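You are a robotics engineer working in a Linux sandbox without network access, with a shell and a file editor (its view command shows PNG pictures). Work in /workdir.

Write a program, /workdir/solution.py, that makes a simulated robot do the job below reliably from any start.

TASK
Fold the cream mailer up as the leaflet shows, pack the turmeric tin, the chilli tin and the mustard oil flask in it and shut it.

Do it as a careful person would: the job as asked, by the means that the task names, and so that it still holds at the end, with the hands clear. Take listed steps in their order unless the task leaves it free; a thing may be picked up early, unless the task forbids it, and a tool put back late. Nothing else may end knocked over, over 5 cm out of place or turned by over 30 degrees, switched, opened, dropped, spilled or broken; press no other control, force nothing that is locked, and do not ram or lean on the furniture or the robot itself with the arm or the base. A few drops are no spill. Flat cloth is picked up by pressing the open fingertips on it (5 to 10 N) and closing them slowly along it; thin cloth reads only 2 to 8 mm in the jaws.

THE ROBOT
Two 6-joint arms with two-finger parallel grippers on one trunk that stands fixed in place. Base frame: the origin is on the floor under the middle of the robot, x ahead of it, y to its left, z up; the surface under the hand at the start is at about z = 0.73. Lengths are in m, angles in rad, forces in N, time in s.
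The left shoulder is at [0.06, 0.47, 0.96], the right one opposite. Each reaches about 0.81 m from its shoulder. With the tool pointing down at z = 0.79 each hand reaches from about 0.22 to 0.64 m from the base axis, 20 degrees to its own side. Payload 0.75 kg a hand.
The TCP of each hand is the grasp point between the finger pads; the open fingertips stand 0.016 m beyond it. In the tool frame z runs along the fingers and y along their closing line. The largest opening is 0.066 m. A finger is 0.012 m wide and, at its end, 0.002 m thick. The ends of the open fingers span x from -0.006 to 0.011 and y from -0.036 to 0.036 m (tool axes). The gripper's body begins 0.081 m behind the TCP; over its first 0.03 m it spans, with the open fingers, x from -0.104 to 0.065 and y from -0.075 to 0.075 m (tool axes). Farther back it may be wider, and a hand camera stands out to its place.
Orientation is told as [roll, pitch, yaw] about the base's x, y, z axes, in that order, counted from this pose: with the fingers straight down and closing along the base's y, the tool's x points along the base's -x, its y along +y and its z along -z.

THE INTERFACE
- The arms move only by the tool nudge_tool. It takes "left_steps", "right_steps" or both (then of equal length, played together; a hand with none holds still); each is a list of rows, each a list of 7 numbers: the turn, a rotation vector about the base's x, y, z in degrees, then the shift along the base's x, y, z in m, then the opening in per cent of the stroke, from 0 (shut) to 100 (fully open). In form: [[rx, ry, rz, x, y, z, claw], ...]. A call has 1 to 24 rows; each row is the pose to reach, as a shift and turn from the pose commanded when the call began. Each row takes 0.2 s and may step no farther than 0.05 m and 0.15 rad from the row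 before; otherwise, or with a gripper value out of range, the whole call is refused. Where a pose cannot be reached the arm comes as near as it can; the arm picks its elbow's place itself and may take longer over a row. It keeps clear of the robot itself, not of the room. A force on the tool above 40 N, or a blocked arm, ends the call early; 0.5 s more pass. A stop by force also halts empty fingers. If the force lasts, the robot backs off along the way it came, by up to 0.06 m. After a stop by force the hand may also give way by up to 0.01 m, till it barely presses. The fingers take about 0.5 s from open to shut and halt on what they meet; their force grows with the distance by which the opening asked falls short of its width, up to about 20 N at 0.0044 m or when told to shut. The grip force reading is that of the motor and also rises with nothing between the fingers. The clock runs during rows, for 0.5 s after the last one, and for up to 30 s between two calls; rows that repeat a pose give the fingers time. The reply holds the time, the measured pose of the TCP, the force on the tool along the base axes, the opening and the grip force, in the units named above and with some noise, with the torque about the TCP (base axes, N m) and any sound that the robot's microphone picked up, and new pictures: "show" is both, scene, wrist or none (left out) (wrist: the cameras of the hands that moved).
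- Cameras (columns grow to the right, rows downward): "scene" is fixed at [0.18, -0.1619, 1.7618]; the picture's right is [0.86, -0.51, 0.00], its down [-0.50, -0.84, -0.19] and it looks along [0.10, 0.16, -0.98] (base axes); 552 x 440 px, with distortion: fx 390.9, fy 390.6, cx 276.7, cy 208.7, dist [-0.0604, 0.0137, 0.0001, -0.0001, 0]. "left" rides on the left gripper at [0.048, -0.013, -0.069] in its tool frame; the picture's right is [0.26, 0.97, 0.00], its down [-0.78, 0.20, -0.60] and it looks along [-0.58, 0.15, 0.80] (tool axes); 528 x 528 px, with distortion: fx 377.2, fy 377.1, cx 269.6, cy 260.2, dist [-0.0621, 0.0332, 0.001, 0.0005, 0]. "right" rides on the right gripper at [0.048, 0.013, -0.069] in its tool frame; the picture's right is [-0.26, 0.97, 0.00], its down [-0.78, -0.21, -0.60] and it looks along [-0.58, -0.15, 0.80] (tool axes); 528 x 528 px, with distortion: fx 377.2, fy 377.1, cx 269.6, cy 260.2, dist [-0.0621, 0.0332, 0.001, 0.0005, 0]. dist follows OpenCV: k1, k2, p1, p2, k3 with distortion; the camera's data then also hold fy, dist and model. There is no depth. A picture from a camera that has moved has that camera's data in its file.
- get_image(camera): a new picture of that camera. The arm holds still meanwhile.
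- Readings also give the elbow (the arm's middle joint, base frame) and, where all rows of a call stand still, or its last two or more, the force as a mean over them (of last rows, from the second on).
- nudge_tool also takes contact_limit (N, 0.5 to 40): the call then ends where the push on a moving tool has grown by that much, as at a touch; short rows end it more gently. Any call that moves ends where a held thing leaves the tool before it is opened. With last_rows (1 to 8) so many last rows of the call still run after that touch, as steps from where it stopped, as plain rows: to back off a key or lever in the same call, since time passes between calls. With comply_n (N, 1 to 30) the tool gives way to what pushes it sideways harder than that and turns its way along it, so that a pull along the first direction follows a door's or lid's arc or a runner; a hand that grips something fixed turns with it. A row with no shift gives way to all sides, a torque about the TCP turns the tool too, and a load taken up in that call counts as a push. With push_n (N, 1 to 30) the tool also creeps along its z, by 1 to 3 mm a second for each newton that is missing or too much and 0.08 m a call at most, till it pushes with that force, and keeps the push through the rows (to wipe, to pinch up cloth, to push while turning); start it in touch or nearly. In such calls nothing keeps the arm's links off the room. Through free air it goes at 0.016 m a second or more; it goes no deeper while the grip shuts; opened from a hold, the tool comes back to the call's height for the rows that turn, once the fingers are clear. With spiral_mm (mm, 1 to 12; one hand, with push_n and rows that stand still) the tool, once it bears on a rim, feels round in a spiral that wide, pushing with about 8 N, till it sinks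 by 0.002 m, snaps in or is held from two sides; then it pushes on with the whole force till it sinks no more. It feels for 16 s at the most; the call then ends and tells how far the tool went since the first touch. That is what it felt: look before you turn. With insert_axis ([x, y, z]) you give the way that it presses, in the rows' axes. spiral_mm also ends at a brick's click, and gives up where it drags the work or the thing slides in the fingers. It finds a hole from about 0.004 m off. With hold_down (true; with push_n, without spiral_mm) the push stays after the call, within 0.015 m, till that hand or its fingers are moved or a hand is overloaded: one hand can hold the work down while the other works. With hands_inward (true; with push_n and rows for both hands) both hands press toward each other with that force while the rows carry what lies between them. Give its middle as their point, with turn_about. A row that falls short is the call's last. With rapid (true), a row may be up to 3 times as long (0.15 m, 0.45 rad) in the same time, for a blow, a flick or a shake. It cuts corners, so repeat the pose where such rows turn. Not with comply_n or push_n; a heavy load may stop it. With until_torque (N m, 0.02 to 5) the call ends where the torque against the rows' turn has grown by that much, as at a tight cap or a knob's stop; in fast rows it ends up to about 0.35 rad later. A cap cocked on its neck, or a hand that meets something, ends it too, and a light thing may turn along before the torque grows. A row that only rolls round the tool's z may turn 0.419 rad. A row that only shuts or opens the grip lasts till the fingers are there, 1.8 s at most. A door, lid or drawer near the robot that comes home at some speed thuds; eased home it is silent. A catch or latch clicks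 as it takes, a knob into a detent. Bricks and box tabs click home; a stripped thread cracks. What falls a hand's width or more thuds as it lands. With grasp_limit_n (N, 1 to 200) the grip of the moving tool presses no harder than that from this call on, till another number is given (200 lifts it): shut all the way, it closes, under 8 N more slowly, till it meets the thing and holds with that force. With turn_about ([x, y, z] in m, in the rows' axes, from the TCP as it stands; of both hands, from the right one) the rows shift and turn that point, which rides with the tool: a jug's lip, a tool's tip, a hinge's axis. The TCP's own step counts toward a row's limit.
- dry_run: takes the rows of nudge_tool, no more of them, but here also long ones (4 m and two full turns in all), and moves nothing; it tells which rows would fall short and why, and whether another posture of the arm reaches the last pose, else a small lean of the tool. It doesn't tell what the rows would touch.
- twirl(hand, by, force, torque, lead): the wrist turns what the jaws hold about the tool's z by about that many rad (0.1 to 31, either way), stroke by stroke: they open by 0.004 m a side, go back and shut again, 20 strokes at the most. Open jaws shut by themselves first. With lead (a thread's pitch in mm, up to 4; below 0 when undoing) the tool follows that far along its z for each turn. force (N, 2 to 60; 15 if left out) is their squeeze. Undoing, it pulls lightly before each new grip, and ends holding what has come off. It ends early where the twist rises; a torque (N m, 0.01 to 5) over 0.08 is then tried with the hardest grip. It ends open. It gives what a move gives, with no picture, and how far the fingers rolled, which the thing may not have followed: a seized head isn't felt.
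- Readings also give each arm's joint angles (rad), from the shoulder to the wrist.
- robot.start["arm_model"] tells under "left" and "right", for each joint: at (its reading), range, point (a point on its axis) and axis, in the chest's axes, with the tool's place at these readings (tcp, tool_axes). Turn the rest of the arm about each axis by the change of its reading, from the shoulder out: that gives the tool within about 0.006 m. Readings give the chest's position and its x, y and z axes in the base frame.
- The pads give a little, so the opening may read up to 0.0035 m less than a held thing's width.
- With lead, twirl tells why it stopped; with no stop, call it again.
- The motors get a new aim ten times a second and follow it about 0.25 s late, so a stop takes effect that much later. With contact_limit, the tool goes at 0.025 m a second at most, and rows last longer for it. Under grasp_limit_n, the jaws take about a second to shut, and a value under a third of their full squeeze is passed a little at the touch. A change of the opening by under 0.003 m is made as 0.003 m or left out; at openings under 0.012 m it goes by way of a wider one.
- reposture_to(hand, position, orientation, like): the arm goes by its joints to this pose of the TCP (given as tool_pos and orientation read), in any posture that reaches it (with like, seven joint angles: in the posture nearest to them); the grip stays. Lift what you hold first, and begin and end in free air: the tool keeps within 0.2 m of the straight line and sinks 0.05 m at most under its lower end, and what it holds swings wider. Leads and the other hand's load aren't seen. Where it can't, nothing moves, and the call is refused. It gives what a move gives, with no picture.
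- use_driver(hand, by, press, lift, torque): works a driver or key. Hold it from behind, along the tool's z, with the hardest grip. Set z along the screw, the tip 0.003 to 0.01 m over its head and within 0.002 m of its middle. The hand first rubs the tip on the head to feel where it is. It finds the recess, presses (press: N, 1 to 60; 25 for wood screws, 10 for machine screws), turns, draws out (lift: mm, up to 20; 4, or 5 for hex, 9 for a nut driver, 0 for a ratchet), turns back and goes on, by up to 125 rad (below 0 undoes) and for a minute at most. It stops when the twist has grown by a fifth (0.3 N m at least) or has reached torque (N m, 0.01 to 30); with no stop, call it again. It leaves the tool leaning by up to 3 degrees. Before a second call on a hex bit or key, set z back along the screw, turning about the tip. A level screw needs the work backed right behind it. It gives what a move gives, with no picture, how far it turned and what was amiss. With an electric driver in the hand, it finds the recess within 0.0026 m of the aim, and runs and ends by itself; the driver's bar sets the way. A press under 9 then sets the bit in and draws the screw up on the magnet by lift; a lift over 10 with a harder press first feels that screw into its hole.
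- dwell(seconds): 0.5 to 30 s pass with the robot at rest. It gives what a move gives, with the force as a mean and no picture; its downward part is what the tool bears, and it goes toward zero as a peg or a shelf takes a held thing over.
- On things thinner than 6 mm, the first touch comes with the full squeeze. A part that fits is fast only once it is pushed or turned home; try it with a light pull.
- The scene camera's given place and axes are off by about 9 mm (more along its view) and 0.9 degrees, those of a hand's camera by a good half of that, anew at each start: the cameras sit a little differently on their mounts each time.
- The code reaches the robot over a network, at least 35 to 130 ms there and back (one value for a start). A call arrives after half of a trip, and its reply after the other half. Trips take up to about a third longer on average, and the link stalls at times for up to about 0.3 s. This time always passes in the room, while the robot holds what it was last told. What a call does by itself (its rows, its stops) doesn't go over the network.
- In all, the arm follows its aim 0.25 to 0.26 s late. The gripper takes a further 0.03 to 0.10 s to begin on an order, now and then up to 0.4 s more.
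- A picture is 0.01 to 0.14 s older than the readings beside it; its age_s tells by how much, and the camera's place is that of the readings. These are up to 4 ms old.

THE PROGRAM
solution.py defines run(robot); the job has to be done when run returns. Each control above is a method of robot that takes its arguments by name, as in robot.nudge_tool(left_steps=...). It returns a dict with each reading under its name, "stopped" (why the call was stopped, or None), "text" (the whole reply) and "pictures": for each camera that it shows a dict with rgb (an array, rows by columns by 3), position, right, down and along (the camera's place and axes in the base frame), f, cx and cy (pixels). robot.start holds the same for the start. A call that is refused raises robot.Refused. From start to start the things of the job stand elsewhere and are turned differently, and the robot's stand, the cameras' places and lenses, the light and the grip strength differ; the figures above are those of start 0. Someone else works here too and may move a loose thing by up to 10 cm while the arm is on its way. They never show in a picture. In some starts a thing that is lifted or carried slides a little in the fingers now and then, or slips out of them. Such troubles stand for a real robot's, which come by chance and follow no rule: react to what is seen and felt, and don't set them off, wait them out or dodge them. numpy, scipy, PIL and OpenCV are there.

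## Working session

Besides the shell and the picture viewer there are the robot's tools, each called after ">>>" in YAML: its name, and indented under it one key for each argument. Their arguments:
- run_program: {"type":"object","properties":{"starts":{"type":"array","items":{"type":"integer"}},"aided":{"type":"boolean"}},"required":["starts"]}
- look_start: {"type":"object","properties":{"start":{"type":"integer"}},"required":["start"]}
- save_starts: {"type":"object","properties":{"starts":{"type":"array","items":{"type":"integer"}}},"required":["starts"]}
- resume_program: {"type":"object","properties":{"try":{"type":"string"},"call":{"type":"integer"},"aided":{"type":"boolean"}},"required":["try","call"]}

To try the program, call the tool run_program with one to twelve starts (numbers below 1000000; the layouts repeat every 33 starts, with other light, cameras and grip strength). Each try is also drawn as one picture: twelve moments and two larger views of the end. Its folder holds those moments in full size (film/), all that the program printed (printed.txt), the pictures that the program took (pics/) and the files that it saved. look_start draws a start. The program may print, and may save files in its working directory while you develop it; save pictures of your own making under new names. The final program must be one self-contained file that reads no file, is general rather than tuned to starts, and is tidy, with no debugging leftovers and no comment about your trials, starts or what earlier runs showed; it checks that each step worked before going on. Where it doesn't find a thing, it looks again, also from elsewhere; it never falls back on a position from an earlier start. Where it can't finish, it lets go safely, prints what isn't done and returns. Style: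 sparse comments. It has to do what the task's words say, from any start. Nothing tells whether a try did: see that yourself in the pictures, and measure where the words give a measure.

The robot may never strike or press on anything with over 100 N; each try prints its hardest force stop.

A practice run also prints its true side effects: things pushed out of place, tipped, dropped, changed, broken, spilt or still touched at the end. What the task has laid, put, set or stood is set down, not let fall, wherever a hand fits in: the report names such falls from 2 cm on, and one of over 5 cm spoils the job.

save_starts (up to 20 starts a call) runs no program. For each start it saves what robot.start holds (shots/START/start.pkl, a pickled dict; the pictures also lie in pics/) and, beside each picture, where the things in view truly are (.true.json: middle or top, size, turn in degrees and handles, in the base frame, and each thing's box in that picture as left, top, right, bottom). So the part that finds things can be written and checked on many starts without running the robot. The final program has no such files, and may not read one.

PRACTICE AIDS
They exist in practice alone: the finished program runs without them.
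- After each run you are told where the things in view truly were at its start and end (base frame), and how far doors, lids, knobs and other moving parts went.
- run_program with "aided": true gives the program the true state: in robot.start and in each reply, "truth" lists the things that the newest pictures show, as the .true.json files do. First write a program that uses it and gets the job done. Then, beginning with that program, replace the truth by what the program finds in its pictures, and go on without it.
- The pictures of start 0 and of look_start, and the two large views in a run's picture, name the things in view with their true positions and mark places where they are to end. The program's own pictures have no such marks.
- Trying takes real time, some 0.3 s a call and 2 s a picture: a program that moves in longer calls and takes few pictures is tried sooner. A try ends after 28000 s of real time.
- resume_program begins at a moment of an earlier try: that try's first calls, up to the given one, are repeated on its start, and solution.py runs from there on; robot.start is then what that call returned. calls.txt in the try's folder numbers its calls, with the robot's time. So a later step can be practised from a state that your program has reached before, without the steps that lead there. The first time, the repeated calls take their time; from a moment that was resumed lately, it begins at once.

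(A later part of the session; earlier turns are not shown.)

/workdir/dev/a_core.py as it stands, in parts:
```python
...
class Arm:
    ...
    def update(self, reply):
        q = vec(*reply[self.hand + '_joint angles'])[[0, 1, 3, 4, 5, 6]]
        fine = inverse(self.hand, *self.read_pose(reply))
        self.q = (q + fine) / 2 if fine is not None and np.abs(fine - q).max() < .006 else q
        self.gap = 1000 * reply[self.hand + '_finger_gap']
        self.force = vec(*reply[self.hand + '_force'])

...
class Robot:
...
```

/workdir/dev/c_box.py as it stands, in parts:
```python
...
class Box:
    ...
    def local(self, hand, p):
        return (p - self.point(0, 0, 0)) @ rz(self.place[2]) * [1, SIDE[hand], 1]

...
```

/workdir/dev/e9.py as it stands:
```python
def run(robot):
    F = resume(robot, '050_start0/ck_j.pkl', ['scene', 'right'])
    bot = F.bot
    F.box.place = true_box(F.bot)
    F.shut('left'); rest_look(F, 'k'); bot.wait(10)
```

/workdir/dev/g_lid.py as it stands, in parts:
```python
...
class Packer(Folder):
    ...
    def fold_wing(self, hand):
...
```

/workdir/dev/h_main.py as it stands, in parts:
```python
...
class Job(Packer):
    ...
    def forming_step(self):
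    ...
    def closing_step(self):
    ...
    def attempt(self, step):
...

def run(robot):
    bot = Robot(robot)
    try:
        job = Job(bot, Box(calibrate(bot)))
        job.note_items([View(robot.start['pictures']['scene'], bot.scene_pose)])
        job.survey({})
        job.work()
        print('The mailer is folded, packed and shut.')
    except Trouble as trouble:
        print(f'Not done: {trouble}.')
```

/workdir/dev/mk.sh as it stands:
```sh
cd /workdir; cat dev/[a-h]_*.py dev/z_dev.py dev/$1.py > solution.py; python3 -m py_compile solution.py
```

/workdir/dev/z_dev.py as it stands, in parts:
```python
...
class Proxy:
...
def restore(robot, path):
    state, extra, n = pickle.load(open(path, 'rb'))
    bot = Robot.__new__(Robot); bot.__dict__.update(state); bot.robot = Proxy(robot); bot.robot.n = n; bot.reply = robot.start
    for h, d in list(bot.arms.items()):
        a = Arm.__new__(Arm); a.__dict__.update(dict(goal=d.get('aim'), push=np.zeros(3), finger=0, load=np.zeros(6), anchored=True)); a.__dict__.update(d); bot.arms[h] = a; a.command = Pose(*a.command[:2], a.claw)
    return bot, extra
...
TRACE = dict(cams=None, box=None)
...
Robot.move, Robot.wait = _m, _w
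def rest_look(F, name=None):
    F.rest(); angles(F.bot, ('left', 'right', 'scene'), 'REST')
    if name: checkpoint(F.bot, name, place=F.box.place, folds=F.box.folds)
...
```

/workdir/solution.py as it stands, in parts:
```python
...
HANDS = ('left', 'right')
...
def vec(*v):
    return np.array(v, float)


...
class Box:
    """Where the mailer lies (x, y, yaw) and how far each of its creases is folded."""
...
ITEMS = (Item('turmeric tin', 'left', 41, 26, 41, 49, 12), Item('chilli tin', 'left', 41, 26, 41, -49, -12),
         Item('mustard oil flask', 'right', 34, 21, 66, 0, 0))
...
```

```bash
cd /workdir; python3 - <<'E'
s=open('dev/z_dev.py').read()
s=s[:s.index("def rest_look")]
s+='''SHORT = {'front': 'FW', 'back': 'BW', 'lid': 'L', 'tuck': 'TF', 'base': 'base'}
for _h in HANDS:
    for _a, _b in dict(FE='front ear', BE='back ear', OW='outer', WT='top', IW='inner', LW='wing').items(): SHORT[_h + ' ' + _b] = _h[0].upper() + _a
def compare(job):
    p = job.bot.robot; T = {k: v for k, v in p.truth.items() if v['n'] > p.n - 3}
    tr = {''.join(w[0] for w in k.split()).upper(): v['now'] for k, v in T.items() if 'now' in v}
    t = T.get('cream mailer'); out = [f"SEEN[{p.n}] t{job.bot.reply['t']:.0f}", '%.0f,%.0f,%.1f' % tuple(job.box.place)]
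    if t: out.append('(%.0f,%.0f,%.0f,tilt%s)' % (1000 * t['centre'][0], 1000 * t['centre'][1], (t['yaw'] + 180) % 180 - 90, t['tilt']))
    for k, v in job.box.folds.items():
        w = tr.get(SHORT[k])
        if k not in job.box.locked and (abs(v) > 3 or (w and abs(w) > 2)) or (w and abs(w - v) > 3): out.append(f"{SHORT[k]}{v:.0f}" + (f"/{w:.0f}" if w is not None else ''))
    for it in ITEMS:
        sp, t = job.spots.get(it), T.get(it.name)
        loc = lambda c: '%.0f,%.0f' % tuple(job.box.local('left', vec(*c[:2], 0))[:2])
        out.append(f"{it.name[0]}:" + (loc(sp.centre) if sp else '-') + (f"/{loc(1000 * vec(*t['centre']))}" + (f" TILT{t['tilt']}" if t['tilt'] else '') if t and (not sp or t['tilt'] or np.linalg.norm(sp.centre - 1000 * vec(*t['centre'][:2])) > 6) else ''))
    print(*out)
_survey, _attempt = Job.survey, Job.attempt
def _s(self, hoped):
    TRACE['box'] = self.box
    try: _survey(self, hoped)
    finally: compare(self)
    r = self.bot.robot; bot = self.bot
    state = {k: v for k, v in bot.__dict__.items() if k not in ('arms', 'robot', 'reply')}
    state['arms'] = {h: dict(a.__dict__, command=tuple(a.command[:2])) for h, a in bot.arms.items()}
    extra = dict(place=self.box.place, folds=self.box.folds, locked=self.box.locked, spots={it.name: tuple(sp) for it, sp in self.spots.items()},
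                 job={k: v for k, v in self.__dict__.items() if k not in ('bot', 'box', 'pose', 'spots')})
    pickle.dump((state, extra, r.n), open(f'ck_{r.n}.pkl', 'wb'))
def _a(self, step):
    print('STEP', step.name); _attempt(self, step)
Job.survey, Job.attempt = _s, _a
def resume(robot, path, cams=()):
    bot, ex = restore(robot, '/workdir/runs/' + path); box = Box(ex['place']); box.folds.update(ex['folds']); box.locked = ex['locked']
    job = Job(bot, box); job.__dict__.update(ex['job']); job.spots = {it: Spot(*ex['spots'][it.name]) for it in ITEMS if it.name in ex['spots']}
    TRACE.update(cams=cams, box=box); return job
_run = run
def full(robot):
    TRACE.update(cams=(), box=Box((348, -20, 0)))
    _run(Proxy(robot))
def steps(job, n=99):
    try:
        while n and (step := job.forming_step() or job.closing_step()):
            job.attempt(step); n -= 1
    except Trouble as t: print('Not done:', t)
'''
open('dev/z_dev.py','w').write(s)
open('dev/full.py','w').write('def run(robot):\n    full(robot)\n')
E
cat > dev/sm.sh <<'E'
for n in "$@"; do for d in /workdir/runs/${n}_*; do echo "## $d"; grep -E "^(SEEN|STEP|Not done|The mailer|Traceback|calibration|[a-z ]+: [a-z])|Error|NOTE" $d/printed.txt | sed 's/^  NOTE/ N/' | cut -c1-${W:-200}; done; done
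E
sh dev/mk.sh full
```

```text
(no output)
```

>>> run_program:
  starts: [0,3]
  aided: true

```text
start 0: the program ran to its end; ended at 822 s after 304 calls; force stops 0; side effects: none; picture: runs/052_start0/film.png
truly, at the start (base frame, m): cream mailer middle [0.348, -0.02, 0.743], turned -90.0 degrees; turmeric tin middle [0.337, 0.279, 0.755], turned 24.0 degrees; cream mailer inside top [0.352, -0.02, 0.744], turned -90.0 degrees; chilli tin middle [0.468, 0.283, 0.755], turned 62.0 degrees; mustard oil flask middle [0.382, -0.343, 0.752], turned 34.0 degrees; cream mailer left inner wall middle [0.348, 0.153, 0.743], turned to -0.0 degrees (shut 90.0, open 0.0); cream mailer left wall top middle [0.348, 0.125, 0.743], turned to -0.0 degrees (shut 90.0, open 0.0); cream mailer left outer wall middle [0.348, 0.097, 0.743], turned to 0.0 degrees (shut 90.0, open 0.0); cream mailer right outer wall middle [0.348, -0.137, 0.743], turned to 0.0 degrees (shut 90.0, open 0.0); cream mailer left front ear middle [0.273, 0.09, 0.743], turned to -0.0 degrees (shut 90.0, open 0.0); cream mailer right wall top middle [0.348, -0.165, 0.743], turned to -0.0 degrees (shut 90.0, open 0.0); cream mailer right front ear middle [0.273, -0.13, 0.743], turned to -0.0 degrees (shut 90.0, open 0.0); cream mailer right inner wall middle [0.348, -0.193, 0.743], turned to -0.0 degrees (shut 90.0, open 0.0); cream mailer right back ear middle [0.423, -0.13, 0.743], turned to 0.0 degrees (shut 90.0, open 0.0); cream mailer left back ear middle [0.423, 0.09, 0.743], turned to 0.0 degrees (shut 90.0, open 0.0); cream mailer front wall middle [0.271, -0.02, 0.743], turned to 0.0 degrees (shut 90.0, open 0.0)
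truly, at the end (base frame, m): cream mailer left wall top middle [0.326, 0.073, 0.795], turned to 90.5 degrees (shut 90.0, open 0.0); cream mailer right wall top middle [0.328, -0.105, 0.795], turned to 89.4 degrees (shut 90.0, open 0.0); cream mailer left outer wall middle [0.326, 0.075, 0.769], turned to 89.5 degrees (shut 90.0, open 0.0); cream mailer left lid wing middle [0.325, 0.066, 0.774], turned to 92.0 degrees (shut 90.0, open 0.0); cream mailer left inner wall middle [0.326, 0.07, 0.77], turned to 88.7 degrees (shut 90.0, open 0.0); cream mailer right outer wall middle [0.328, -0.107, 0.769], turned to 89.5 degrees (shut 90.0, open 0.0); cream mailer right lid wing middle [0.327, -0.098, 0.774], turned to 92.7 degrees (shut 90.0, open 0.0); cream mailer right inner wall middle [0.328, -0.102, 0.77], turned to 89.8 degrees (shut 90.0, open 0.0); cream mailer lid middle [0.327, -0.016, 0.793], turned to 90.9 degrees (shut 90.0, open 0.0); cream mailer back wall middle [0.378, -0.016, 0.769], turned to 91.4 degrees (shut 90.0, open 0.0); cream mailer front wall middle [0.276, -0.017, 0.769], turned to 89.0 degrees (shut 90.0, open 0.0); cream mailer tuck flap middle [0.278, -0.017, 0.768], turned to 88.6 degrees (shut 90.0, open 0.0); blue styling board middle [0.413, -0.02, 0.736], turned -90.0 degrees; red towel middle [0.571, 0.478, 0.755], its own corners [[0.664, 0.406, 0.731], [0.557, 0.498, 0.731], [0.521, 0.412, 0.731], [0.652, 0.522, 0.731]], 21% lying open; mailer leaflet middle [0.738, 0.008, 0.863], turned -92.0 degrees
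truly, parts that move: cream mailer left inner wall turns from 90 (shut) to 0 (open) degrees: -0 at the start, -0 to 106.3 on the way, 88.7 at the end; cream mailer left wall top turns from 90 (shut) to 0 (open) degrees: -0 at the start, -1.4 to 102.8 on the way, 90.5 at the end; cream mailer left outer wall turns from 90 (shut) to 0 (open) degrees: 0 at the start, -1.4 to 90.5 on the way, 89.5 at the end; cream mailer right outer wall turns from 90 (shut) to 0 (open) degrees: 0 at the start, 0 to 90.8 on the way, 89.5 at the end; cream mailer left front ear turns from 90 (shut) to 0 (open) degrees: -0 at the start, -23.6 to 163 on the way, 89.4 at the end; cream mailer right wall top turns from 90 (shut) to 0 (open) degrees: -0 at the start, -0 to 94.3 on the way, 89.4 at the end; cream mailer right front ear turns from 90 (shut) to 0 (open) degrees: -0 at the start, -23.6 to 161.7 on the way, 89.4 at the end; cream mailer right inner wall turns from 90 (shut) to 0 (open) degrees: -0 at the start, -0 to 106.4 on the way, 89.8 at the end
g1 F[0,-2,16] R [73,114,95] g65 F[-3,-1,2] [264]
fold_wing t734 L [-51,10,26] g1 F[0,0,15] R [46,63,94] g9 F[3,1,-3] [265]
fold_wing t737 L [-51,10,26] g1 F[0,0,15] R [46,63,94] g9 F[3,2,-3] [266]
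fold_wing t739 L [-51,10,26] g1 F[0,-1,16] R [22,158,130] g40 F[2,2,-3] [267]
leave_fron t740 L [-78,10,24] g66 F[3,-4,-2] R [21,159,130] g40 F[2,1,-2] [268]
leave_fron t742 L [-78,43,134] g66 F[2,-5,-1] R [21,159,130] g40 F[3,1,-3] [269]
rest t749 L [-2,171,197] g66 F[3,-3,-1] R [1,171,197] g64 F[4,1,-2] [271]
SEEN[274] t749 330,-16,-0.1 (329,-17,0,tilt0) FW85 BW93 L-4 TF73/74 RLW93/93 t:-2,49 c:0,-55 m:-1,-2
STEP fold the left wing
hold_front t758 L [-8,172,197] g66 F[2,-2,-1] R [-78,10,26] g64 F[-2,-4,1] [275]
hold_front t761 L [-8,172,197] g66 F[2,0,-1] R [-52,10,25] g1 F[0,2,14] [276]
fold_wing t766 L [73,116,96] g66 F[-3,2,1] R [-52,11,25] g1 F[0,3,14] [277]
fold_wing t769 L [48,62,96] g8 F[4,-2,-3] R [-50,12,25] g1 F[0,0,14] [278]
fold_wing t772 L [47,62,96] g8 F[2,0,-3] R [-50,11,26] g1 F[0,0,15] [279]
fold_wing t774 L [22,158,127] g40 F[4,-2,-3] R [-50,11,25] g1 F[2,-1,16] [280]
leave_fron t776 L [21,159,127] g40 F[4,-2,-4] R [-78,11,24] g66 F[2,4,-2] [281]
leave_fron t777 L [21,159,128] g40 F[2,-1,-3] R [-78,43,134] g66 F[1,4,-2] [282]
rest t784 L [0,170,197] g64 F[4,-2,-2] R [0,171,198] g66 F[4,2,-1] [284]
SEEN[287] t784 331,-19,-1.1 (333,-20,-1,tilt0) FW89 BW90 TF74/74 LLW91/92 RLW93/93 t:4,49 c:6,-56 m:2,-0
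STEP shut the lid
shut t797 L [58,21,133] g64 F[0,-2,2] R [-25,91,52] g38 F[-5,-10,20] [289]
shut t799 L [25,22,124] g64 F[5,-7,-1] R [-25,91,51] g38 F[-5,-10,19] [290]
shut t800 L [4,21,108] g64 F[4,-4,1] R [-25,90,51] g38 F[-5,-9,19] [291]
shut t802 L [3,21,108] g64 F[4,-3,1] R [-23,122,124] g38 F[2,3,-2] [292]
shut t803 L [-1,20,98] g64 F[2,-1,4] R [-23,122,124] g38 F[2,3,-2] [293]
shut t806 L [-5,19,94] g35 F[2,-6,0] R [-24,123,124] g38 F[2,2,-2] [294]
shut t808 L [-12,18,82] g36 F[0,0,3] R [-24,123,124] g38 F[1,2,-2] [295]
shut t811 L [-12,21,77] g64 F[-2,5,3] R [-24,123,124] g38 F[2,2,-1] [296]
shut t812 L [-16,22,53] g66 F[2,0,13] R [-24,123,124] g38 F[2,1,-2] [297]
shut t814 L [-16,22,53] g66 F[3,-4,20] R [-24,123,124] g38 F[2,2,-1] [298]
shut t816 L [-17,22,143] g66 F[0,0,-3] R [-24,123,125] g38 F[2,2,-1] [299]
rest t822 L [0,171,196] g66 F[4,-3,-1] R [-1,172,197] g66 F[3,2,-1] [301]
SEEN[304] t822 325,-15,1.0 (327,-16,1,tilt0) FW89/89 BW91/91 L90/91 TF74/89 LLW91/92 RLW93/93 t:12,44 c:10,-60 m:8,-5
The mailer is folded, packed and shut.

start 3: the program ran to its end; ended at 152 s after 95 calls; force stops 0; side effects: none; picture: runs/052_start3/film.png
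truly, at the start (base frame, m): cream mailer middle [0.298, -0.07, 0.743], turned -90.0 degrees; turmeric tin middle [0.313, 0.175, 0.755], turned 8.0 degrees; cream mailer inside top [0.302, -0.07, 0.744], turned -90.0 degrees; chilli tin middle [0.412, 0.12, 0.755], turned 58.0 degrees; mustard oil flask middle [0.437, -0.322, 0.752], turned -148.0 degrees; cream mailer left back ear middle [0.373, 0.04, 0.743], turned to 0.0 degrees (shut 90.0, open 0.0); cream mailer left inner wall middle [0.298, 0.103, 0.743], turned to -0.0 degrees (shut 90.0, open 0.0); cream mailer left wall top middle [0.298, 0.075, 0.743], turned to -0.0 degrees (shut 90.0, open 0.0); cream mailer left lid wing middle [0.452, 0.032, 0.743], turned to 0.0 degrees (shut 90.0, open 0.0); cream mailer left outer wall middle [0.298, 0.047, 0.743], turned to 0.0 degrees (shut 90.0, open 0.0); cream mailer left front ear middle [0.223, 0.04, 0.743], turned to -0.0 degrees (shut 90.0, open 0.0); cream mailer right back ear middle [0.373, -0.18, 0.743], turned to 0.0 degrees (shut 90.0, open 0.0); cream mailer right lid wing middle [0.452, -0.172, 0.743], turned to 0.0 degrees (shut 90.0, open 0.0); cream mailer right inner wall middle [0.298, -0.243, 0.743], turned to -0.0 degrees (shut 90.0, open 0.0); cream mailer back wall middle [0.375, -0.07, 0.743], turned to -0.0 degrees (shut 90.0, open 0.0); cream mailer right wall top middle [0.298, -0.215, 0.743], turned to -0.0 degrees (shut 90.0, open 0.0)
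truly, at the end (base frame, m): cream mailer middle [0.327, -0.068, 0.743], turned -90.0 degrees; turmeric tin middle [0.313, 0.175, 0.755], turned 8.0 degrees; cream mailer inside top [0.331, -0.068, 0.744], turned -90.0 degrees; chilli tin middle [0.429, 0.21, 0.755], turned 78.0 degrees; mustard oil flask middle [0.437, -0.322, 0.752], turned -148.0 degrees; cream mailer left inner wall middle [0.326, 0.105, 0.743], turned to -0.0 degrees (shut 90.0, open 0.0); cream mailer right inner wall middle [0.328, -0.241, 0.744], turned to -0.0 degrees (shut 90.0, open 0.0); cream mailer left wall top middle [0.326, 0.078, 0.743], turned to 0.7 degrees (shut 90.0, open 0.0); cream mailer right wall top middle [0.327, -0.213, 0.743], turned to 1.0 degrees (shut 90.0, open 0.0); cream mailer left outer wall middle [0.326, 0.049, 0.743], turned to -0.0 degrees (shut 90.0, open 0.0); cream mailer right outer wall middle [0.327, -0.185, 0.743], turned to -0.0 degrees (shut 90.0, open 0.0); cream mailer left back ear middle [0.402, 0.043, 0.743], turned to 0.1 degrees (shut 90.0, open 0.0); cream mailer right back ear middle [0.403, -0.178, 0.743], turned to 0.1 degrees (shut 90.0, open 0.0); cream mailer left front ear middle [0.251, 0.042, 0.743], turned to 0.0 degrees (shut 90.0, open 0.0); cream mailer right front ear middle [0.252, -0.179, 0.743], turned to 0.1 degrees (shut 90.0, open 0.0); cream mailer right lid wing middle [0.482, -0.169, 0.743], turned to 0.0 degrees (shut 90.0, open 0.0)
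truly, parts that move: cream mailer left back ear turns from 90 (shut) to 0 (open) degrees: 0 at the start, 0 to 0.1 on the way, 0.1 at the end; cream mailer left inner wall turns from 90 (shut) to 0 (open) degrees: -0 at the start, -0 to -0 on the way, -0 at the end; cream mailer left wall top turns from 90 (shut) to 0 (open) degrees: -0 at the start, -0 to 0.7 on the way, 0.7 at the end; cream mailer left lid wing turns from 90 (shut) to 0 (open) degrees: 0 at the start, 0 to 0 on the way, 0 at the end; cream mailer left outer wall turns from 90 (shut) to 0 (open) degrees: 0 at the start, -0.1 to 0 on the way, -0 at the end; cream mailer left front ear turns from 90 (shut) to 0 (open) degrees: -0 at the start, -0 to 0.1 on the way, 0 at the end; cream mailer right back ear turns from 90 (shut) to 0 (open) degrees: 0 at the start, 0 to 0.1 on the way, 0.1 at the end; cream mailer right lid wing turns from 90 (shut) to 0 (open) degrees: 0 at the start, 0 to 0 on the way, 0 at the end
5] g0 F[-3,3,2] R [14,114,13] g0 F[-2,-2,2] [56]
shift_blan t98 L [12,115,5] g0 F[-3,9,18] R [13,113,5] g0 F[-5,-11,24] [57]
shift_blan t101 L [8,109,5] g0 F[-9,6,16] R [9,108,5] g0 F[-10,-3,19] [58]
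shift_blan t102 L [16,113,77] g0 F[1,0,-3] R [15,112,80] g0 F[-1,-1,-3] [59]
rest t105 L [1,171,194] g66 F[4,-3,-2] R [-1,169,196] g66 F[4,2,-2] [60]
SEEN[63] t105 322,-73,-0.6 (323,-68,0,tilt0) t:-8,243/-11,248 c:109,278/104,284 m:114,-254/118,-248
STEP shift the blank
shift_blan t110 L [15,113,15] g0 F[-2,1,2] R [12,113,13] g0 F[-1,-2,1] [64]
shift_blan t111 L [15,113,5] g0 F[-4,7,18] R [13,113,5] g0 F[-8,-8,25] [65]
shift_blan t112 L [7,109,5] g0 F[-10,8,17] R [8,109,5] g0 F[-13,-3,20] [66]
shift_blan t114 L [15,112,79] g0 F[0,0,-3] R [16,113,80] g0 F[-1,0,-3] [67]
rest t116 L [1,170,196] g66 F[3,-4,-2] R [1,170,198] g66 F[4,1,-1] [68]
SEEN[71] t116 323,-73,-0.6 (324,-68,0,tilt0) t:-9,243/-13,248 c:107,278/103,284 m:113,-254/117,-248
STEP shift the blank
shift_blan t122 L [13,114,16] g0 F[-2,3,2] R [13,113,14] g0 F[-2,-3,1] [72]
shift_blan t123 L [13,114,5] g0 F[-3,7,17] R [13,113,5] g0 F[-5,-5,19] [73]
shift_blan t124 L [6,110,5] g0 F[-11,8,18] R [7,109,5] g0 F[-14,-6,22] [74]
shift_blan t126 L [14,113,80] g0 F[-1,0,-4] R [15,113,81] g0 F[0,0,-3] [75]
rest t128 L [0,169,195] g66 F[4,-4,-2] R [1,170,198] g66 F[4,1,-2] [76]
SEEN[79] t128 324,-73,-0.6 (325,-68,0,tilt0) t:-10,242/-14,247 c:107,278/102,284 m:112,-255/116,-248
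STEP shift the blank
shift_blan t133 L [13,112,16] g0 F[-3,3,2] R [12,113,13] g0 F[-2,-2,2] [80]
shift_blan t134 L [12,113,5] g0 F[-2,4,16] R [14,112,5] g0 F[-5,-5,18] [81]
shift_blan t136 L [7,109,5] g0 F[-10,8,18] R [8,109,5] g0 F[-13,-6,22] [82]
shift_blan t137 L [14,113,80] g0 F[0,-1,-3] R [16,113,80] g0 F[-1,0,-3] [83]
rest t140 L [0,170,195] g66 F[3,-2,-2] R [0,170,196] g66 F[3,1,-2] [84]
SEEN[87] t140 325,-73,-0.7 (325,-68,0,tilt0) t:-11,242/-14,247 c:106,278/101,284 m:111,-255/115,-248
STEP shift the blank
shift_blan t145 L [14,115,15] g0 F[-1,3,3] R [13,113,13] g0 F[-2,-2,2] [88]
shift_blan t146 L [13,115,5] g0 F[-5,9,19] R [12,113,5] g0 F[-7,-10,23] [89]
shift_blan t148 L [8,111,5] g0 F[-10,8,17] R [7,110,5] g0 F[-13,-7,23] [90]
shift_blan t149 L [15,111,78] g0 F[0,0,-3] R [15,113,80] g0 F[0,0,-2] [91]
rest t152 L [0,169,195] g66 F[4,-3,-2] R [1,169,196] g66 F[4,1,-2] [92]
SEEN[95] t152 326,-73,-0.6 (327,-68,0,tilt0) t:-12,242/-15,247 c:105,278/100,284 m:110,-255/114,-248
STEP shift the blank
Not done: could not shift the blank.
```

```bash
cd /workdir; sh dev/sm.sh 052
```

```text
## /workdir/runs/052_start0
calibration [345.76 -18.41   0.31] [0.6 0.4 0.7 0.7 1.9 1.6 1.6 1.  0.7 0.9 0.2 1.1 1.5 1. ]
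SEEN[37] t53 346,-18,0.3 (348,-20,0,tilt0) t:-/-7,298 c:-/124,301 m:34,-323
STEP find the turmeric tin
SEEN[44] t66 346,-19,0.3 (348,-20,0,tilt0) t:-12,298 c:119,302 m:34,-323
STEP fold the front wall
SEEN[59] t99 344,-16,0.4 (346,-18,0,tilt0) FW87/88 LFE-3/-9 RFE-3/-9 t:-10,296 c:121,300 m:35,-325
STEP fold the back wall
SEEN[78] t151 333,-16,-0.2 (335,-17,-1,tilt0) FW86 BW84 LFE-3/-9 RFE-3/-9 t:-2,295 c:131,302 m:50,-325
STEP fold the right ears
SEEN[93] t200 333,-16,-0.0 (335,-17,0,tilt0) FW84 BW84 LFE-3/-9 RFE91/92 RBE94/94 t:-1,295 c:131,301 m:49,-325
STEP fold the left ears
SEEN[108] t244 332,-17,-0.6 (335,-18,-1,tilt0) FW84 BW84 LFE92/92 LBE94/95 RFE91/92 RBE94/94 t:-3,296 c:129,303 m:52,-324
STEP raise the left side
SEEN[128] t294 332,-17,-0.7 (334,-18,-1,tilt0) FW84 BW84 LFE91/92 LBE94/95 LOW29/29 LWT23/30 LIW13/6 RFE91/92 RBE94/94 t:-3,297 c:129,304 m:53,-324
STEP raise the right side
SEEN[148] t364 331,-15,-0.7 (333,-17,-1,tilt0) FW84 BW84 LFE91/92 LBE94/95 LOW30/29 LWT23/30 LIW13/6 RFE92 RBE94 ROW30/28 RWT14/34 RIW22/6 t:-2,295 c:130,302 m:54,-325
STEP roll the right side
 N 158 nudge_tool ['heard: click']
SEEN[165] t431 329,-13,0.2 (332,-14,0,tilt0) FW87 BW88 LFE91/92 LBE94/94 LOW29/28 LWT23/30 LIW13/6 t:4,292 c:136,298 m:51,-328
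STEP roll the left side
 N 175 nudge_tool ['heard: click']
SEEN[182] t490 326,-16,-1.6 (328,-17,-2,tilt0) FW89 BW90 t:-2,296 c:130,306 m:65,-323
STEP pack the turmeric tin
SEEN[199] t550 326,-16,-1.5 (328,-17,-2,tilt0) FW89 BW90 t:-4,49 c:131,305 m:64,-323
STEP pack the chilli tin
SEEN[217] t597 326,-16,-1.6 (328,-17,-2,tilt0) FW89 BW90 t:-4,49 c:-2,-50 m:65,-323
STEP pack the mustard oil flask
SEEN[237] t651 326,-16,-1.6 (328,-17,-2,tilt0) FW88 BW90 t:-4,49 c:-2,-55 m:-4,-2
STEP fold the tuck flap
SEEN[248] t680 330,-20,-0.6 (332,-21,-1,tilt0) FW89 BW90 TF75/75 t:-4,49 c:-2,-55 m:-5,-2
STEP fold the right wing
SEEN[261] t714 327,-15,0.5 (329,-17,0,tilt0) FW90 BW91 TF73/74 RLW32/31 t:-2,49 c:0,-55 m:-2,-1
STEP fold the right wing
SEEN[274] t749 330,-16,-0.1 (329,-17,0,tilt0) FW85 BW93 L-4 TF73/74 RLW93/93 t:-2,49 c:0,-55 m:-1,-2
STEP fold the left wing
SEEN[287] t784 331,-19,-1.1 (333,-20,-1,tilt0) FW89 BW90 TF74/74 LLW91/92 RLW93/93 t:4,49 c:6,-56 m:2,-0
STEP shut the lid
SEEN[304] t822 325,-15,1.0 (327,-16,1,tilt0) FW89/89 BW91/91 L90/91 TF74/89 LLW91/92 RLW93/93 t:12,44 c:10,-60 m:8,-5
The mailer is folded, packed and shut.
## /workdir/runs/052_start3
calibration [297.04 -74.35  -0.8 ] [0.6 1.  1.  1.1 1.9 1.2 1.6 1.1 1.  1.1 0.6 1.5 1.7 1.4]
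SEEN[37] t55 297,-74,-0.9 (298,-70,0,tilt0) t:15,245 c:114,190/112,196 m:139,-252/144,-245
STEP set the chilli tin aside
SEEN[55] t92 297,-74,-0.8 (298,-70,0,tilt0) t:15,245 c:132,281/128,286 m:139,-252/144,-245
STEP shift the blank
SEEN[63] t105 322,-73,-0.6 (323,-68,0,tilt0) t:-8,243/-11,248 c:109,278/104,284 m:114,-254/118,-248
STEP shift the blank
SEEN[71] t116 323,-73,-0.6 (324,-68,0,tilt0) t:-9,243/-13,248 c:107,278/103,284 m:113,-254/117,-248
STEP shift the blank
SEEN[79] t128 324,-73,-0.6 (325,-68,0,tilt0) t:-10,242/-14,247 c:107,278/102,284 m:112,-255/116,-248
STEP shift the blank
SEEN[87] t140 325,-73,-0.7 (325,-68,0,tilt0) t:-11,242/-14,247 c:106,278/101,284 m:111,-255/115,-248
STEP shift the blank
SEEN[95] t152 326,-73,-0.6 (327,-68,0,tilt0) t:-12,242/-15,247 c:105,278/100,284 m:110,-255/114,-248
STEP shift the blank
Not done: could not shift the blank.
```

View /workdir/runs/052_start0/film.png

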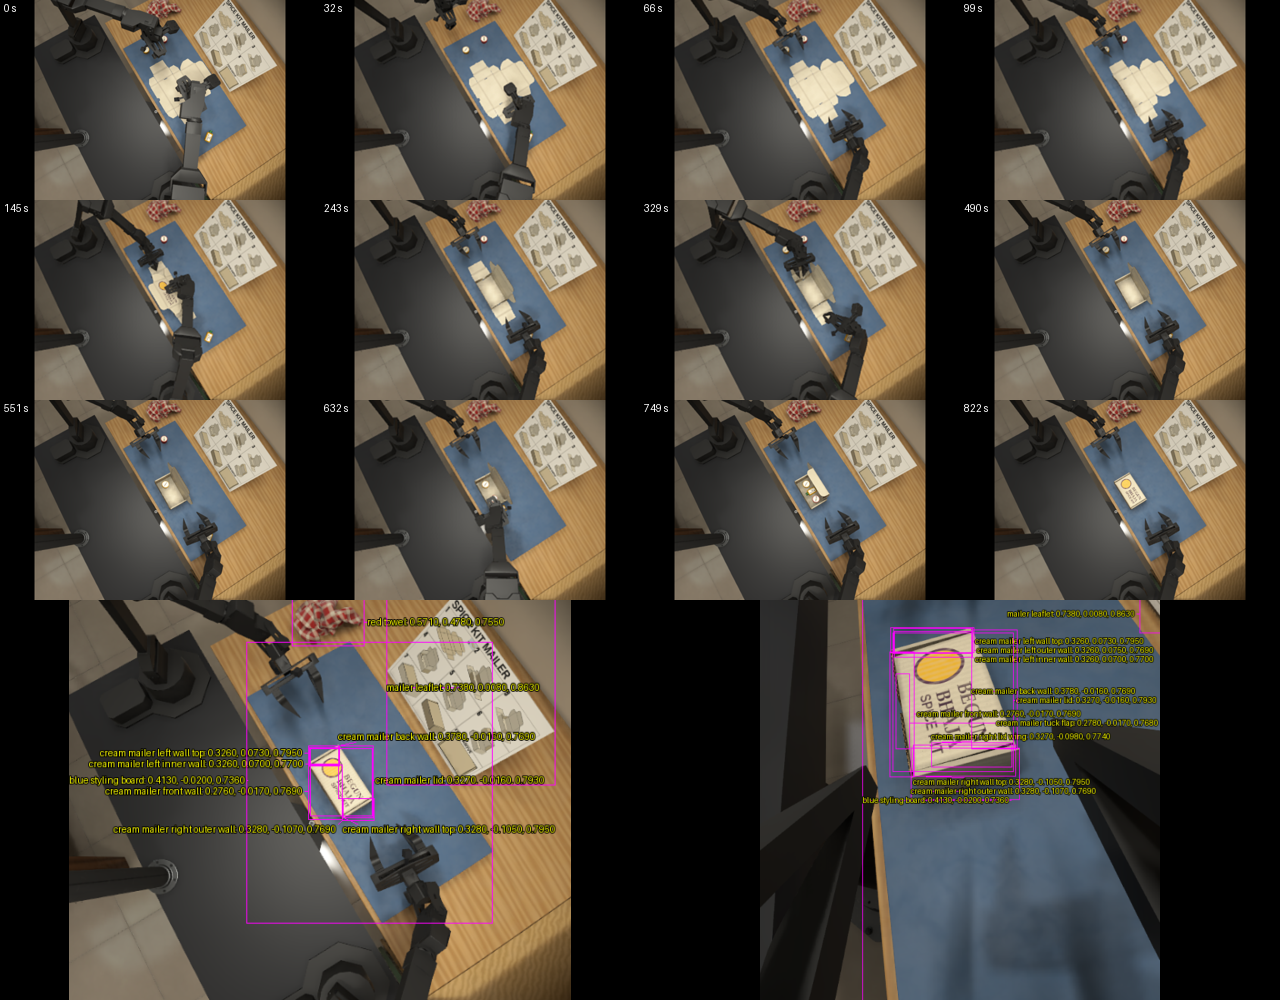

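```bash
cd /workdir; grep -v "^SEEN\|^rest" runs/052_start0/printed.txt | sed -n '/STEP fold the front/,/STEP fold the left wing/p' | cut -c1-110 | sed 's/^\(.\{5\}\)[a-z_]*/\1/'
```

```text
STEP  the front wall
fold_ t71 L [24,30,15] g0 F[-2,3,2] R [-109,19,49] g66 F[-2,-5,0] [45]
bite 73 L [23,32,6] g0 F[-1,1,31] R [-110,21,0] g66 F[0,-1,8] [46]
bite 75 L [22,31,6] g0 F[6,1,27] R [-102,21,0] g66 F[-12,-4,9] [47]
bite 76 L [22,31,6] g0 F[7,0,28] R [-92,21,31] g66 F[-9,-1,0] [48]
let_g t77 L [22,32,5] g0 F[-1,2,27] R [-112,18,13] g66 F[0,2,2] [49]
bite 78 L [22,32,5] g0 F[0,1,28] R [-109,21,0] g66 F[-2,-5,2] [50]
bite 80 L [23,32,6] g0 F[5,0,27] R [-99,21,0] g66 F[-11,-7,6] [51]
bite 82 L [22,32,5] g0 F[0,0,27] R [-62,21,45] g66 F[-4,-4,-1] [52]
fold_ t84 L [22,32,5] g0 F[2,0,28] R [-14,43,28] g31 F[-6,-8,7] [53]
fold_ t94 L [22,32,5] g0 F[1,2,30] R [-13,43,26] g31 F[-4,-4,5] [54]
fold_ t96 L [22,34,37] g0 F[-1,0,-3] R [-66,41,84] g30 F[0,0,-2] [55]
STEP  the back wall
creas t108 L [0,171,198] g66 F[3,-2,-1] R [-51,46,33] g30 F[-1,-3,2] [60]
creas t109 L [0,171,198] g66 F[3,-2,-1] R [-50,45,33] g2 F[-3,-4,4] [61]
creas t110 L [8,171,198] g66 F[3,-2,-1] R [-50,47,34] g2 F[3,2,-2] [62]
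creas t112 L [85,82,5] g0 F[-3,7,19] R [-50,48,33] g2 F[3,3,-2] [63]
creas t116 L [85,81,5] g0 F[-2,3,17] R [24,48,104] g2 F[-5,-1,0] [64]
creas t119 L [85,81,5] g0 F[-2,3,19] R [25,48,104] g2 F[-4,-2,0] [65]
creas t123 L [-14,155,5] g0 F[-3,7,26] R [-50,48,33] g2 F[2,3,2] [66]
creas t125 L [-13,155,5] g0 F[-2,3,28] R [-56,107,91] g30 F[2,3,-2] [67]
fold_ t128 L [-13,155,5] g0 F[-3,2,28] R [185,91,22] g0 F[-6,-4,2] [68]
fold_ t131 L [-13,155,5] g0 F[-2,4,28] R [68,95,120] g0 F[5,3,-1] [69]
fold_ t133 L [-13,154,5] g0 F[-2,3,27] R [22,-45,40] g0 F[0,2,3] [70]
fold_ t134 L [-13,154,5] g0 F[-1,5,27] R [18,-44,31] g0 F[4,2,5] [71]
fold_ t145 L [-13,154,5] g0 F[-3,3,27] R [17,-44,30] g0 F[4,1,2] [72]
fold_ t147 L [-13,154,5] g0 F[-3,2,28] R [79,41,213] g0 F[0,0,-2] [73]
fold_ t149 L [-12,154,61] g0 F[-1,-1,-3] R [31,140,223] g0 F[4,3,1] [74]
STEP  the right ears
fold_ t169 L [-31,44,3] g0 F[-4,7,24] R [-77,118,27] g30 F[-3,-2,2] [79]
fold_ t172 L [-31,44,3] g0 F[-3,6,20] R [-39,59,29] g14 F[-4,-4,1] [80]
fold_ t175 L [-30,44,4] g0 F[-3,5,19] R [-39,58,29] g14 F[-2,-4,1] [81]
fold_ t177 L [-30,44,4] g0 F[-3,7,19] R [-22,119,76] g40 F[2,3,-3] [82]
fold_ t184 L [-30,43,4] g0 F[-3,4,20] R [79,122,33] g62 F[-3,-2,2] [84]
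fold_ t187 L [-30,43,4] g0 F[-3,5,19] R [49,66,32] g9 F[3,2,-2] [85]
fold_ t189 L [-30,43,4] g0 F[-2,4,19] R [48,66,33] g9 F[3,2,-3] [86]
fold_ t191 L [-30,43,3] g0 F[-2,5,20] R [22,163,76] g40 F[3,2,-3] [87]
fold_ t193 L [-28,40,110] g0 F[0,-1,-2] R [0,172,140] g66 F[5,3,0] [88]
STEP  the left ears
fold_ t213 L [-77,119,28] g30 F[-1,2,1] R [-30,43,3] g0 F[-3,-4,24] [94]
fold_ t216 L [-39,58,27] g14 F[-3,5,0] R [-30,43,3] g0 F[-2,-4,23] [95]
fold_ t218 L [-40,57,27] g14 F[-2,3,1] R [-30,43,3] g0 F[-1,-4,22] [96]
fold_ t220 L [-22,118,76] g40 F[1,-3,-2] R [-29,43,3] g0 F[0,-4,22] [97]
fold_ t228 L [78,122,34] g64 F[-3,2,2] R [-30,43,3] g0 F[0,-2,19] [99]
fold_ t231 L [50,66,33] g9 F[3,-2,-2] R [-30,43,3] g0 F[-2,-5,18] [100]
fold_ t233 L [49,66,33] g9 F[3,-3,-2] R [-29,43,3] g0 F[-1,-4,18] [101]
fold_ t235 L [22,161,75] g40 F[2,-2,-4] R [-29,43,3] g0 F[-1,-5,18] [102]
fold_ t237 L [1,171,138] g66 F[2,-1,-2] R [-28,40,113] g0 F[1,-1,-4] [103]
STEP  the left side
raise t268 L [-22,204,43] g66 F[1,-2,1] R [-30,44,3] g0 F[-2,-4,19] [111]
bite 269 L [-23,204,0] g66 F[1,1,14] R [-30,44,3] g0 F[-1,-5,16] [112]
bite 271 L [-23,198,1] g66 F[-4,15,10] R [-30,44,3] g0 F[-4,-12,18] [113]
bite 272 L [-23,182,45] g66 F[1,2,-2] R [-30,44,3] g0 F[-3,-11,17] [114]
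let_g t273 L [-24,208,17] g66 F[0,-1,2] R [-30,44,3] g0 F[-2,-4,18] [115]
bite 274 L [-25,205,1] g66 F[-2,5,7] R [-30,44,3] g0 F[-2,-3,15] [116]
bite 275 L [-24,198,1] g66 F[-2,5,3] R [-30,44,3] g0 F[-1,-5,19] [117]
bite 277 L [-24,121,96] g66 F[-2,4,0] R [-30,44,3] g0 F[-2,-2,19] [118]
raise t279 L [-23,117,49] g17 F[0,-1,1] R [-30,44,3] g0 F[-1,-2,19] [119]
raise t280 L [-23,113,48] g4 F[1,-2,0] R [-30,44,3] g0 F[0,-2,19] [120]
raise t281 L [-22,146,9] g6 F[0,0,3] R [-30,44,3] g0 F[-1,-2,17] [121]
raise t283 L [-23,161,108] g40 F[0,0,-3] R [-30,44,3] g0 F[-1,-2,19] [122]
raise t285 L [-24,191,147] g66 F[1,-2,-2] R [-29,40,113] g0 F[-1,-1,-2] [123]
STEP  the right side
raise t337 L [-31,43,4] g0 F[-1,3,20] R [-24,203,42] g64 F[1,0,2] [131]
bite 339 L [-31,43,4] g0 F[-1,4,21] R [-25,203,0] g64 F[1,0,2] [132]
bite 340 L [-31,43,3] g0 F[-4,9,21] R [-24,198,0] g66 F[-4,-11,6] [133]
bite 342 L [-30,42,4] g0 F[-2,9,20] R [-25,181,46] g64 F[0,-3,-2] [134]
let_g t343 L [-30,42,4] g0 F[-2,1,22] R [-22,208,17] g64 F[0,1,2] [135]
bite 344 L [-30,42,4] g0 F[-1,3,20] R [-24,204,0] g64 F[-2,-3,4] [136]
bite 345 L [-30,42,4] g0 F[-1,3,16] R [-24,197,0] g64 F[-3,-6,2] [137]
bite 347 L [-31,42,4] g0 F[-1,2,17] R [-23,119,97] g64 F[-2,-4,0] [138]
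raise t349 L [-31,42,4] g0 F[-2,3,18] R [-24,118,48] g17 F[1,1,2] [139]
raise t350 L [-30,42,4] g0 F[-2,3,18] R [-24,113,48] g4 F[1,1,2] [140]
raise t352 L [-30,42,4] g0 F[-2,3,18] R [-24,145,7] g5 F[0,-1,3] [141]
raise t353 L [-30,42,4] g0 F[-3,2,18] R [-24,161,109] g39 F[0,0,-2] [142]
raise t355 L [-30,41,110] g0 F[0,1,-3] R [-23,190,150] g66 F[0,0,-3] [143]
STEP  the right side
roll_ t408 L [-30,43,3] g0 F[-2,4,21] R [-22,185,57] g66 F[1,1,2] [151]
roll_ t410 L [-30,43,3] g0 F[-1,3,22] R [-22,92,79] g66 F[-2,-3,0] [152]
roll_ t412 L [-30,43,3] g0 F[-2,4,21] R [-22,47,39] g48 F[-2,-3,2] [153]
roll_ t413 L [-30,43,3] g0 F[-1,4,22] R [-22,63,14] g30 F[-3,-3,2] [154]
roll_ t414 L [-30,43,3] g0 F[-1,4,21] R [-22,68,9] g24 F[-2,-4,2] [155]
roll_ t415 L [-30,43,3] g0 F[-2,4,21] R [-22,87,9] g5 F[3,3,-3] [156]
roll_ t418 L [-30,43,3] g0 F[-3,2,20] R [-22,87,8] g5 F[1,2,20] [157]
  NOTE 158 nudge_tool ['heard: click']
roll_ t419 L [-30,43,3] g0 F[-1,3,19] R [-22,87,7] g5 F[2,2,23] [158]
roll_ t420 L [-30,43,3] g0 F[-3,4,22] R [-24,80,7] g26 F[1,1,-3] [159]
roll_ t422 L [-30,41,111] g0 F[0,1,-3] R [-22,77,110] g26 F[0,-1,-3] [160]
STEP  the left side
roll_ t467 L [-22,182,55] g66 F[1,0,1] R [-30,42,3] g0 F[1,-1,21] [168]
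roll_ t469 L [-21,91,78] g66 F[-3,4,1] R [-30,42,3] g0 F[-1,-1,21] [169]
roll_ t471 L [-23,48,41] g50 F[-2,5,1] R [-30,43,3] g0 F[0,0,20] [170]
roll_ t472 L [-23,62,13] g33 F[-2,4,3] R [-30,43,3] g0 F[-2,-1,19] [171]
roll_ t473 L [-22,68,7] g25 F[-2,4,2] R [-30,43,3] g0 F[0,-1,19] [172]
roll_ t474 L [-22,86,9] g5 F[0,-2,-4] R [-30,42,3] g0 F[-1,-1,19] [173]
roll_ t477 L [-22,86,8] g5 F[0,-3,23] R [-30,42,3] g0 F[1,0,17] [174]
  NOTE 175 nudge_tool ['heard: click']
roll_ t478 L [-22,86,8] g5 F[2,-4,26] R [-30,42,3] g0 F[0,1,17] [175]
roll_ t480 L [-23,79,8] g26 F[0,0,-2] R [-30,42,3] g0 F[0,-2,19] [176]
roll_ t481 L [-22,78,108] g26 F[0,2,-3] R [-30,41,112] g0 F[0,0,-3] [177]
STEP  the turmeric tin
take 523 L [-2,294,89] g65 F[3,-3,0] R [7,167,200] g66 F[1,1,-1] [184]
take 524 L [-2,294,89] g65 F[2,-2,-2] R [7,167,200] g66 F[0,0,-1] [185]
take 525 L [0,299,45] g65 F[0,-1,3] R [8,167,200] g66 F[2,1,-1] [187]
take 527 L [2,298,10] g65 F[0,0,2] R [8,167,200] g66 F[2,-1,-1] [189]
take 529 L [1,298,9] g40 F[0,0,5] R [8,167,200] g66 F[0,0,-1] [190]
pack 534 L [0,51,79] g40 F[-1,6,0] R [8,167,200] g66 F[1,0,0] [191]
pack 536 L [-2,51,15] g40 F[-1,4,6] R [8,167,200] g66 F[1,1,-1] [192]
pack 537 L [-2,50,15] g46 F[-2,2,0] R [8,167,200] g66 F[1,0,0] [193]
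pack 541 L [-24,190,150] g46 F[2,-4,-1] R [8,167,200] g66 F[1,-1,0] [194]
STEP  the chilli tin
take 565 L [130,307,89] g64 F[-4,2,0] R [-1,171,197] g66 F[1,0,-1] [201]
take 566 L [130,307,89] g64 F[-4,2,0] R [-1,171,197] g66 F[2,1,-2] [202]
take 568 L [132,307,47] g64 F[1,-1,2] R [-1,171,197] g66 F[1,1,-2] [204]
take 570 L [132,308,11] g64 F[2,-1,2] R [-1,171,198] g66 F[0,1,-1] [206]
take 572 L [131,308,10] g39 F[3,-1,6] R [-1,171,198] g66 F[1,-1,-1] [207]
pack 579 L [-1,-49,79] g39 F[-3,6,-1] R [-1,170,198] g66 F[1,2,-1] [209]
pack 581 L [-2,-48,15] g39 F[1,0,6] R [-1,170,199] g66 F[0,1,-2] [210]
pack 583 L [-1,-49,15] g46 F[-2,1,1] R [-1,170,199] g66 F[0,0,0] [211]
pack 587 L [-24,189,148] g46 F[2,-3,-1] R [-1,170,199] g66 F[1,0,-2] [212]
STEP  the mustard oil flask
take 615 L [-1,170,197] g64 F[1,-1,-1] R [64,323,91] g66 F[-4,-2,1] [220]
take 616 L [-1,170,197] g64 F[1,0,-1] R [65,323,91] g66 F[-3,-2,0] [221]
take 617 L [-1,170,197] g64 F[2,-1,-2] R [65,322,46] g66 F[1,0,2] [223]
take 619 L [-1,170,197] g64 F[2,0,-2] R [64,323,11] g66 F[0,0,2] [225]
take 621 L [-1,170,197] g64 F[2,0,-2] R [63,324,10] g33 F[-3,-1,2] [226]
pack 634 L [-1,170,198] g64 F[0,0,-1] R [-1,1,75] g33 F[-2,-5,-1] [229]
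pack 636 L [-1,170,198] g64 F[1,1,-1] R [-1,0,14] g33 F[-2,-1,8] [230]
pack 638 L [-1,170,198] g64 F[0,-1,-2] R [-1,1,10] g39 F[-2,-4,2] [231]
pack 641 L [-1,170,199] g64 F[1,0,-1] R [-26,189,148] g39 F[3,3,0] [232]
STEP  the tuck flap
fold_ t656 L [-25,91,52] g37 F[-4,10,19] R [53,53,172] g40 F[-2,-2,1] [238]
fold_ t658 L [-25,91,52] g37 F[-4,10,19] R [53,53,171] g1 F[-2,-4,1] [239]
fold_ t664 L [-24,90,52] g37 F[-3,7,17] R [39,52,141] g1 F[-2,-3,3] [241]
fold_ t671 L [-24,90,52] g37 F[-4,7,17] R [40,53,141] g1 F[-2,-4,3] [242]
fold_ t675 L [-24,89,52] g37 F[-3,6,16] R [-5,120,166] g30 F[1,1,-4] [243]
fold_ t678 L [-23,121,123] g38 F[3,-3,-2] R [52,142,224] g30 F[-3,0,0] [244]
STEP  the right wing
hold_ t689 L [-79,10,25] g66 F[-1,4,2] R [-8,168,195] g66 F[2,1,-1] [249]
hold_ t692 L [-53,10,25] g1 F[-1,-1,11] R [-8,168,196] g66 F[2,0,-2] [250]
fold_ t697 L [-53,10,25] g1 F[-1,-1,13] R [74,114,97] g66 F[-4,-1,2] [251]
fold_ t700 L [-46,15,25] g2 F[0,4,17] R [59,70,96] g8 F[7,-6,-2] [252]
fold_ t702 L [-46,15,25] g3 F[0,8,20] R [57,69,96] g8 F[6,-10,-1] [253]
fold_ t704 L [-54,13,24] g1 F[-2,1,17] R [22,158,129] g40 F[3,2,-2] [254]
leave t706 L [-79,9,24] g66 F[2,-5,-2] R [23,159,130] g40 F[3,2,-3] [255]
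leave t707 L [-79,42,133] g66 F[2,-4,-1] R [22,159,130] g40 F[3,1,-2] [256]
STEP  the right wing
hold_ t724 L [-78,10,26] g66 F[-2,4,1] R [-1,175,197] g65 F[1,1,0] [262]
hold_ t726 L [-51,10,26] g1 F[0,0,16] R [-1,175,197] g65 F[1,0,-1] [263]
fold_ t732 L [-51,10,26] g1 F[0,-2,16] R [73,114,95] g65 F[-3,-1,2] [264]
fold_ t734 L [-51,10,26] g1 F[0,0,15] R [46,63,94] g9 F[3,1,-3] [265]
fold_ t737 L [-51,10,26] g1 F[0,0,15] R [46,63,94] g9 F[3,2,-3] [266]
fold_ t739 L [-51,10,26] g1 F[0,-1,16] R [22,158,130] g40 F[2,2,-3] [267]
leave t740 L [-78,10,24] g66 F[3,-4,-2] R [21,159,130] g40 F[2,1,-2] [268]
leave t742 L [-78,43,134] g66 F[2,-5,-1] R [21,159,130] g40 F[3,1,-3] [269]
STEP  the left wing
```

```bash
cd /workdir; cat > dev/e10.py <<'E'
def run(robot):
    job = resume(robot, '052_start0/ck_248.pkl', ('scene', 'left'))
    mv = Robot.move
    def fine(self, speed=100., settle=0, holding=False, **paths):
        if len(paths) == 1 and isinstance(paths.get('right'), list) and len(paths['right']) == 6 and speed == 80:
            for p in paths['right']: mv(self, speed, right=p)
        else: mv(self, speed, settle, holding, **paths)
    Robot.move = fine
    job.fold_wing('right')
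E
sh dev/mk.sh e10; sed -n 245,256p runs/052_start0/calls.txt | cut -c1-150
```

```text
245 679.5 s nudge_tool
246 679.6 s get_image
247 679.6 s get_image
248 679.7 s get_image
249 689.1 s nudge_tool
250 691.8 s nudge_tool
251 697.0 s nudge_tool
252 699.5 s nudge_tool
253 702.1 s dwell
254 704.2 s nudge_tool
255 706.0 s nudge_tool
256 707.3 s nudge_tool
```

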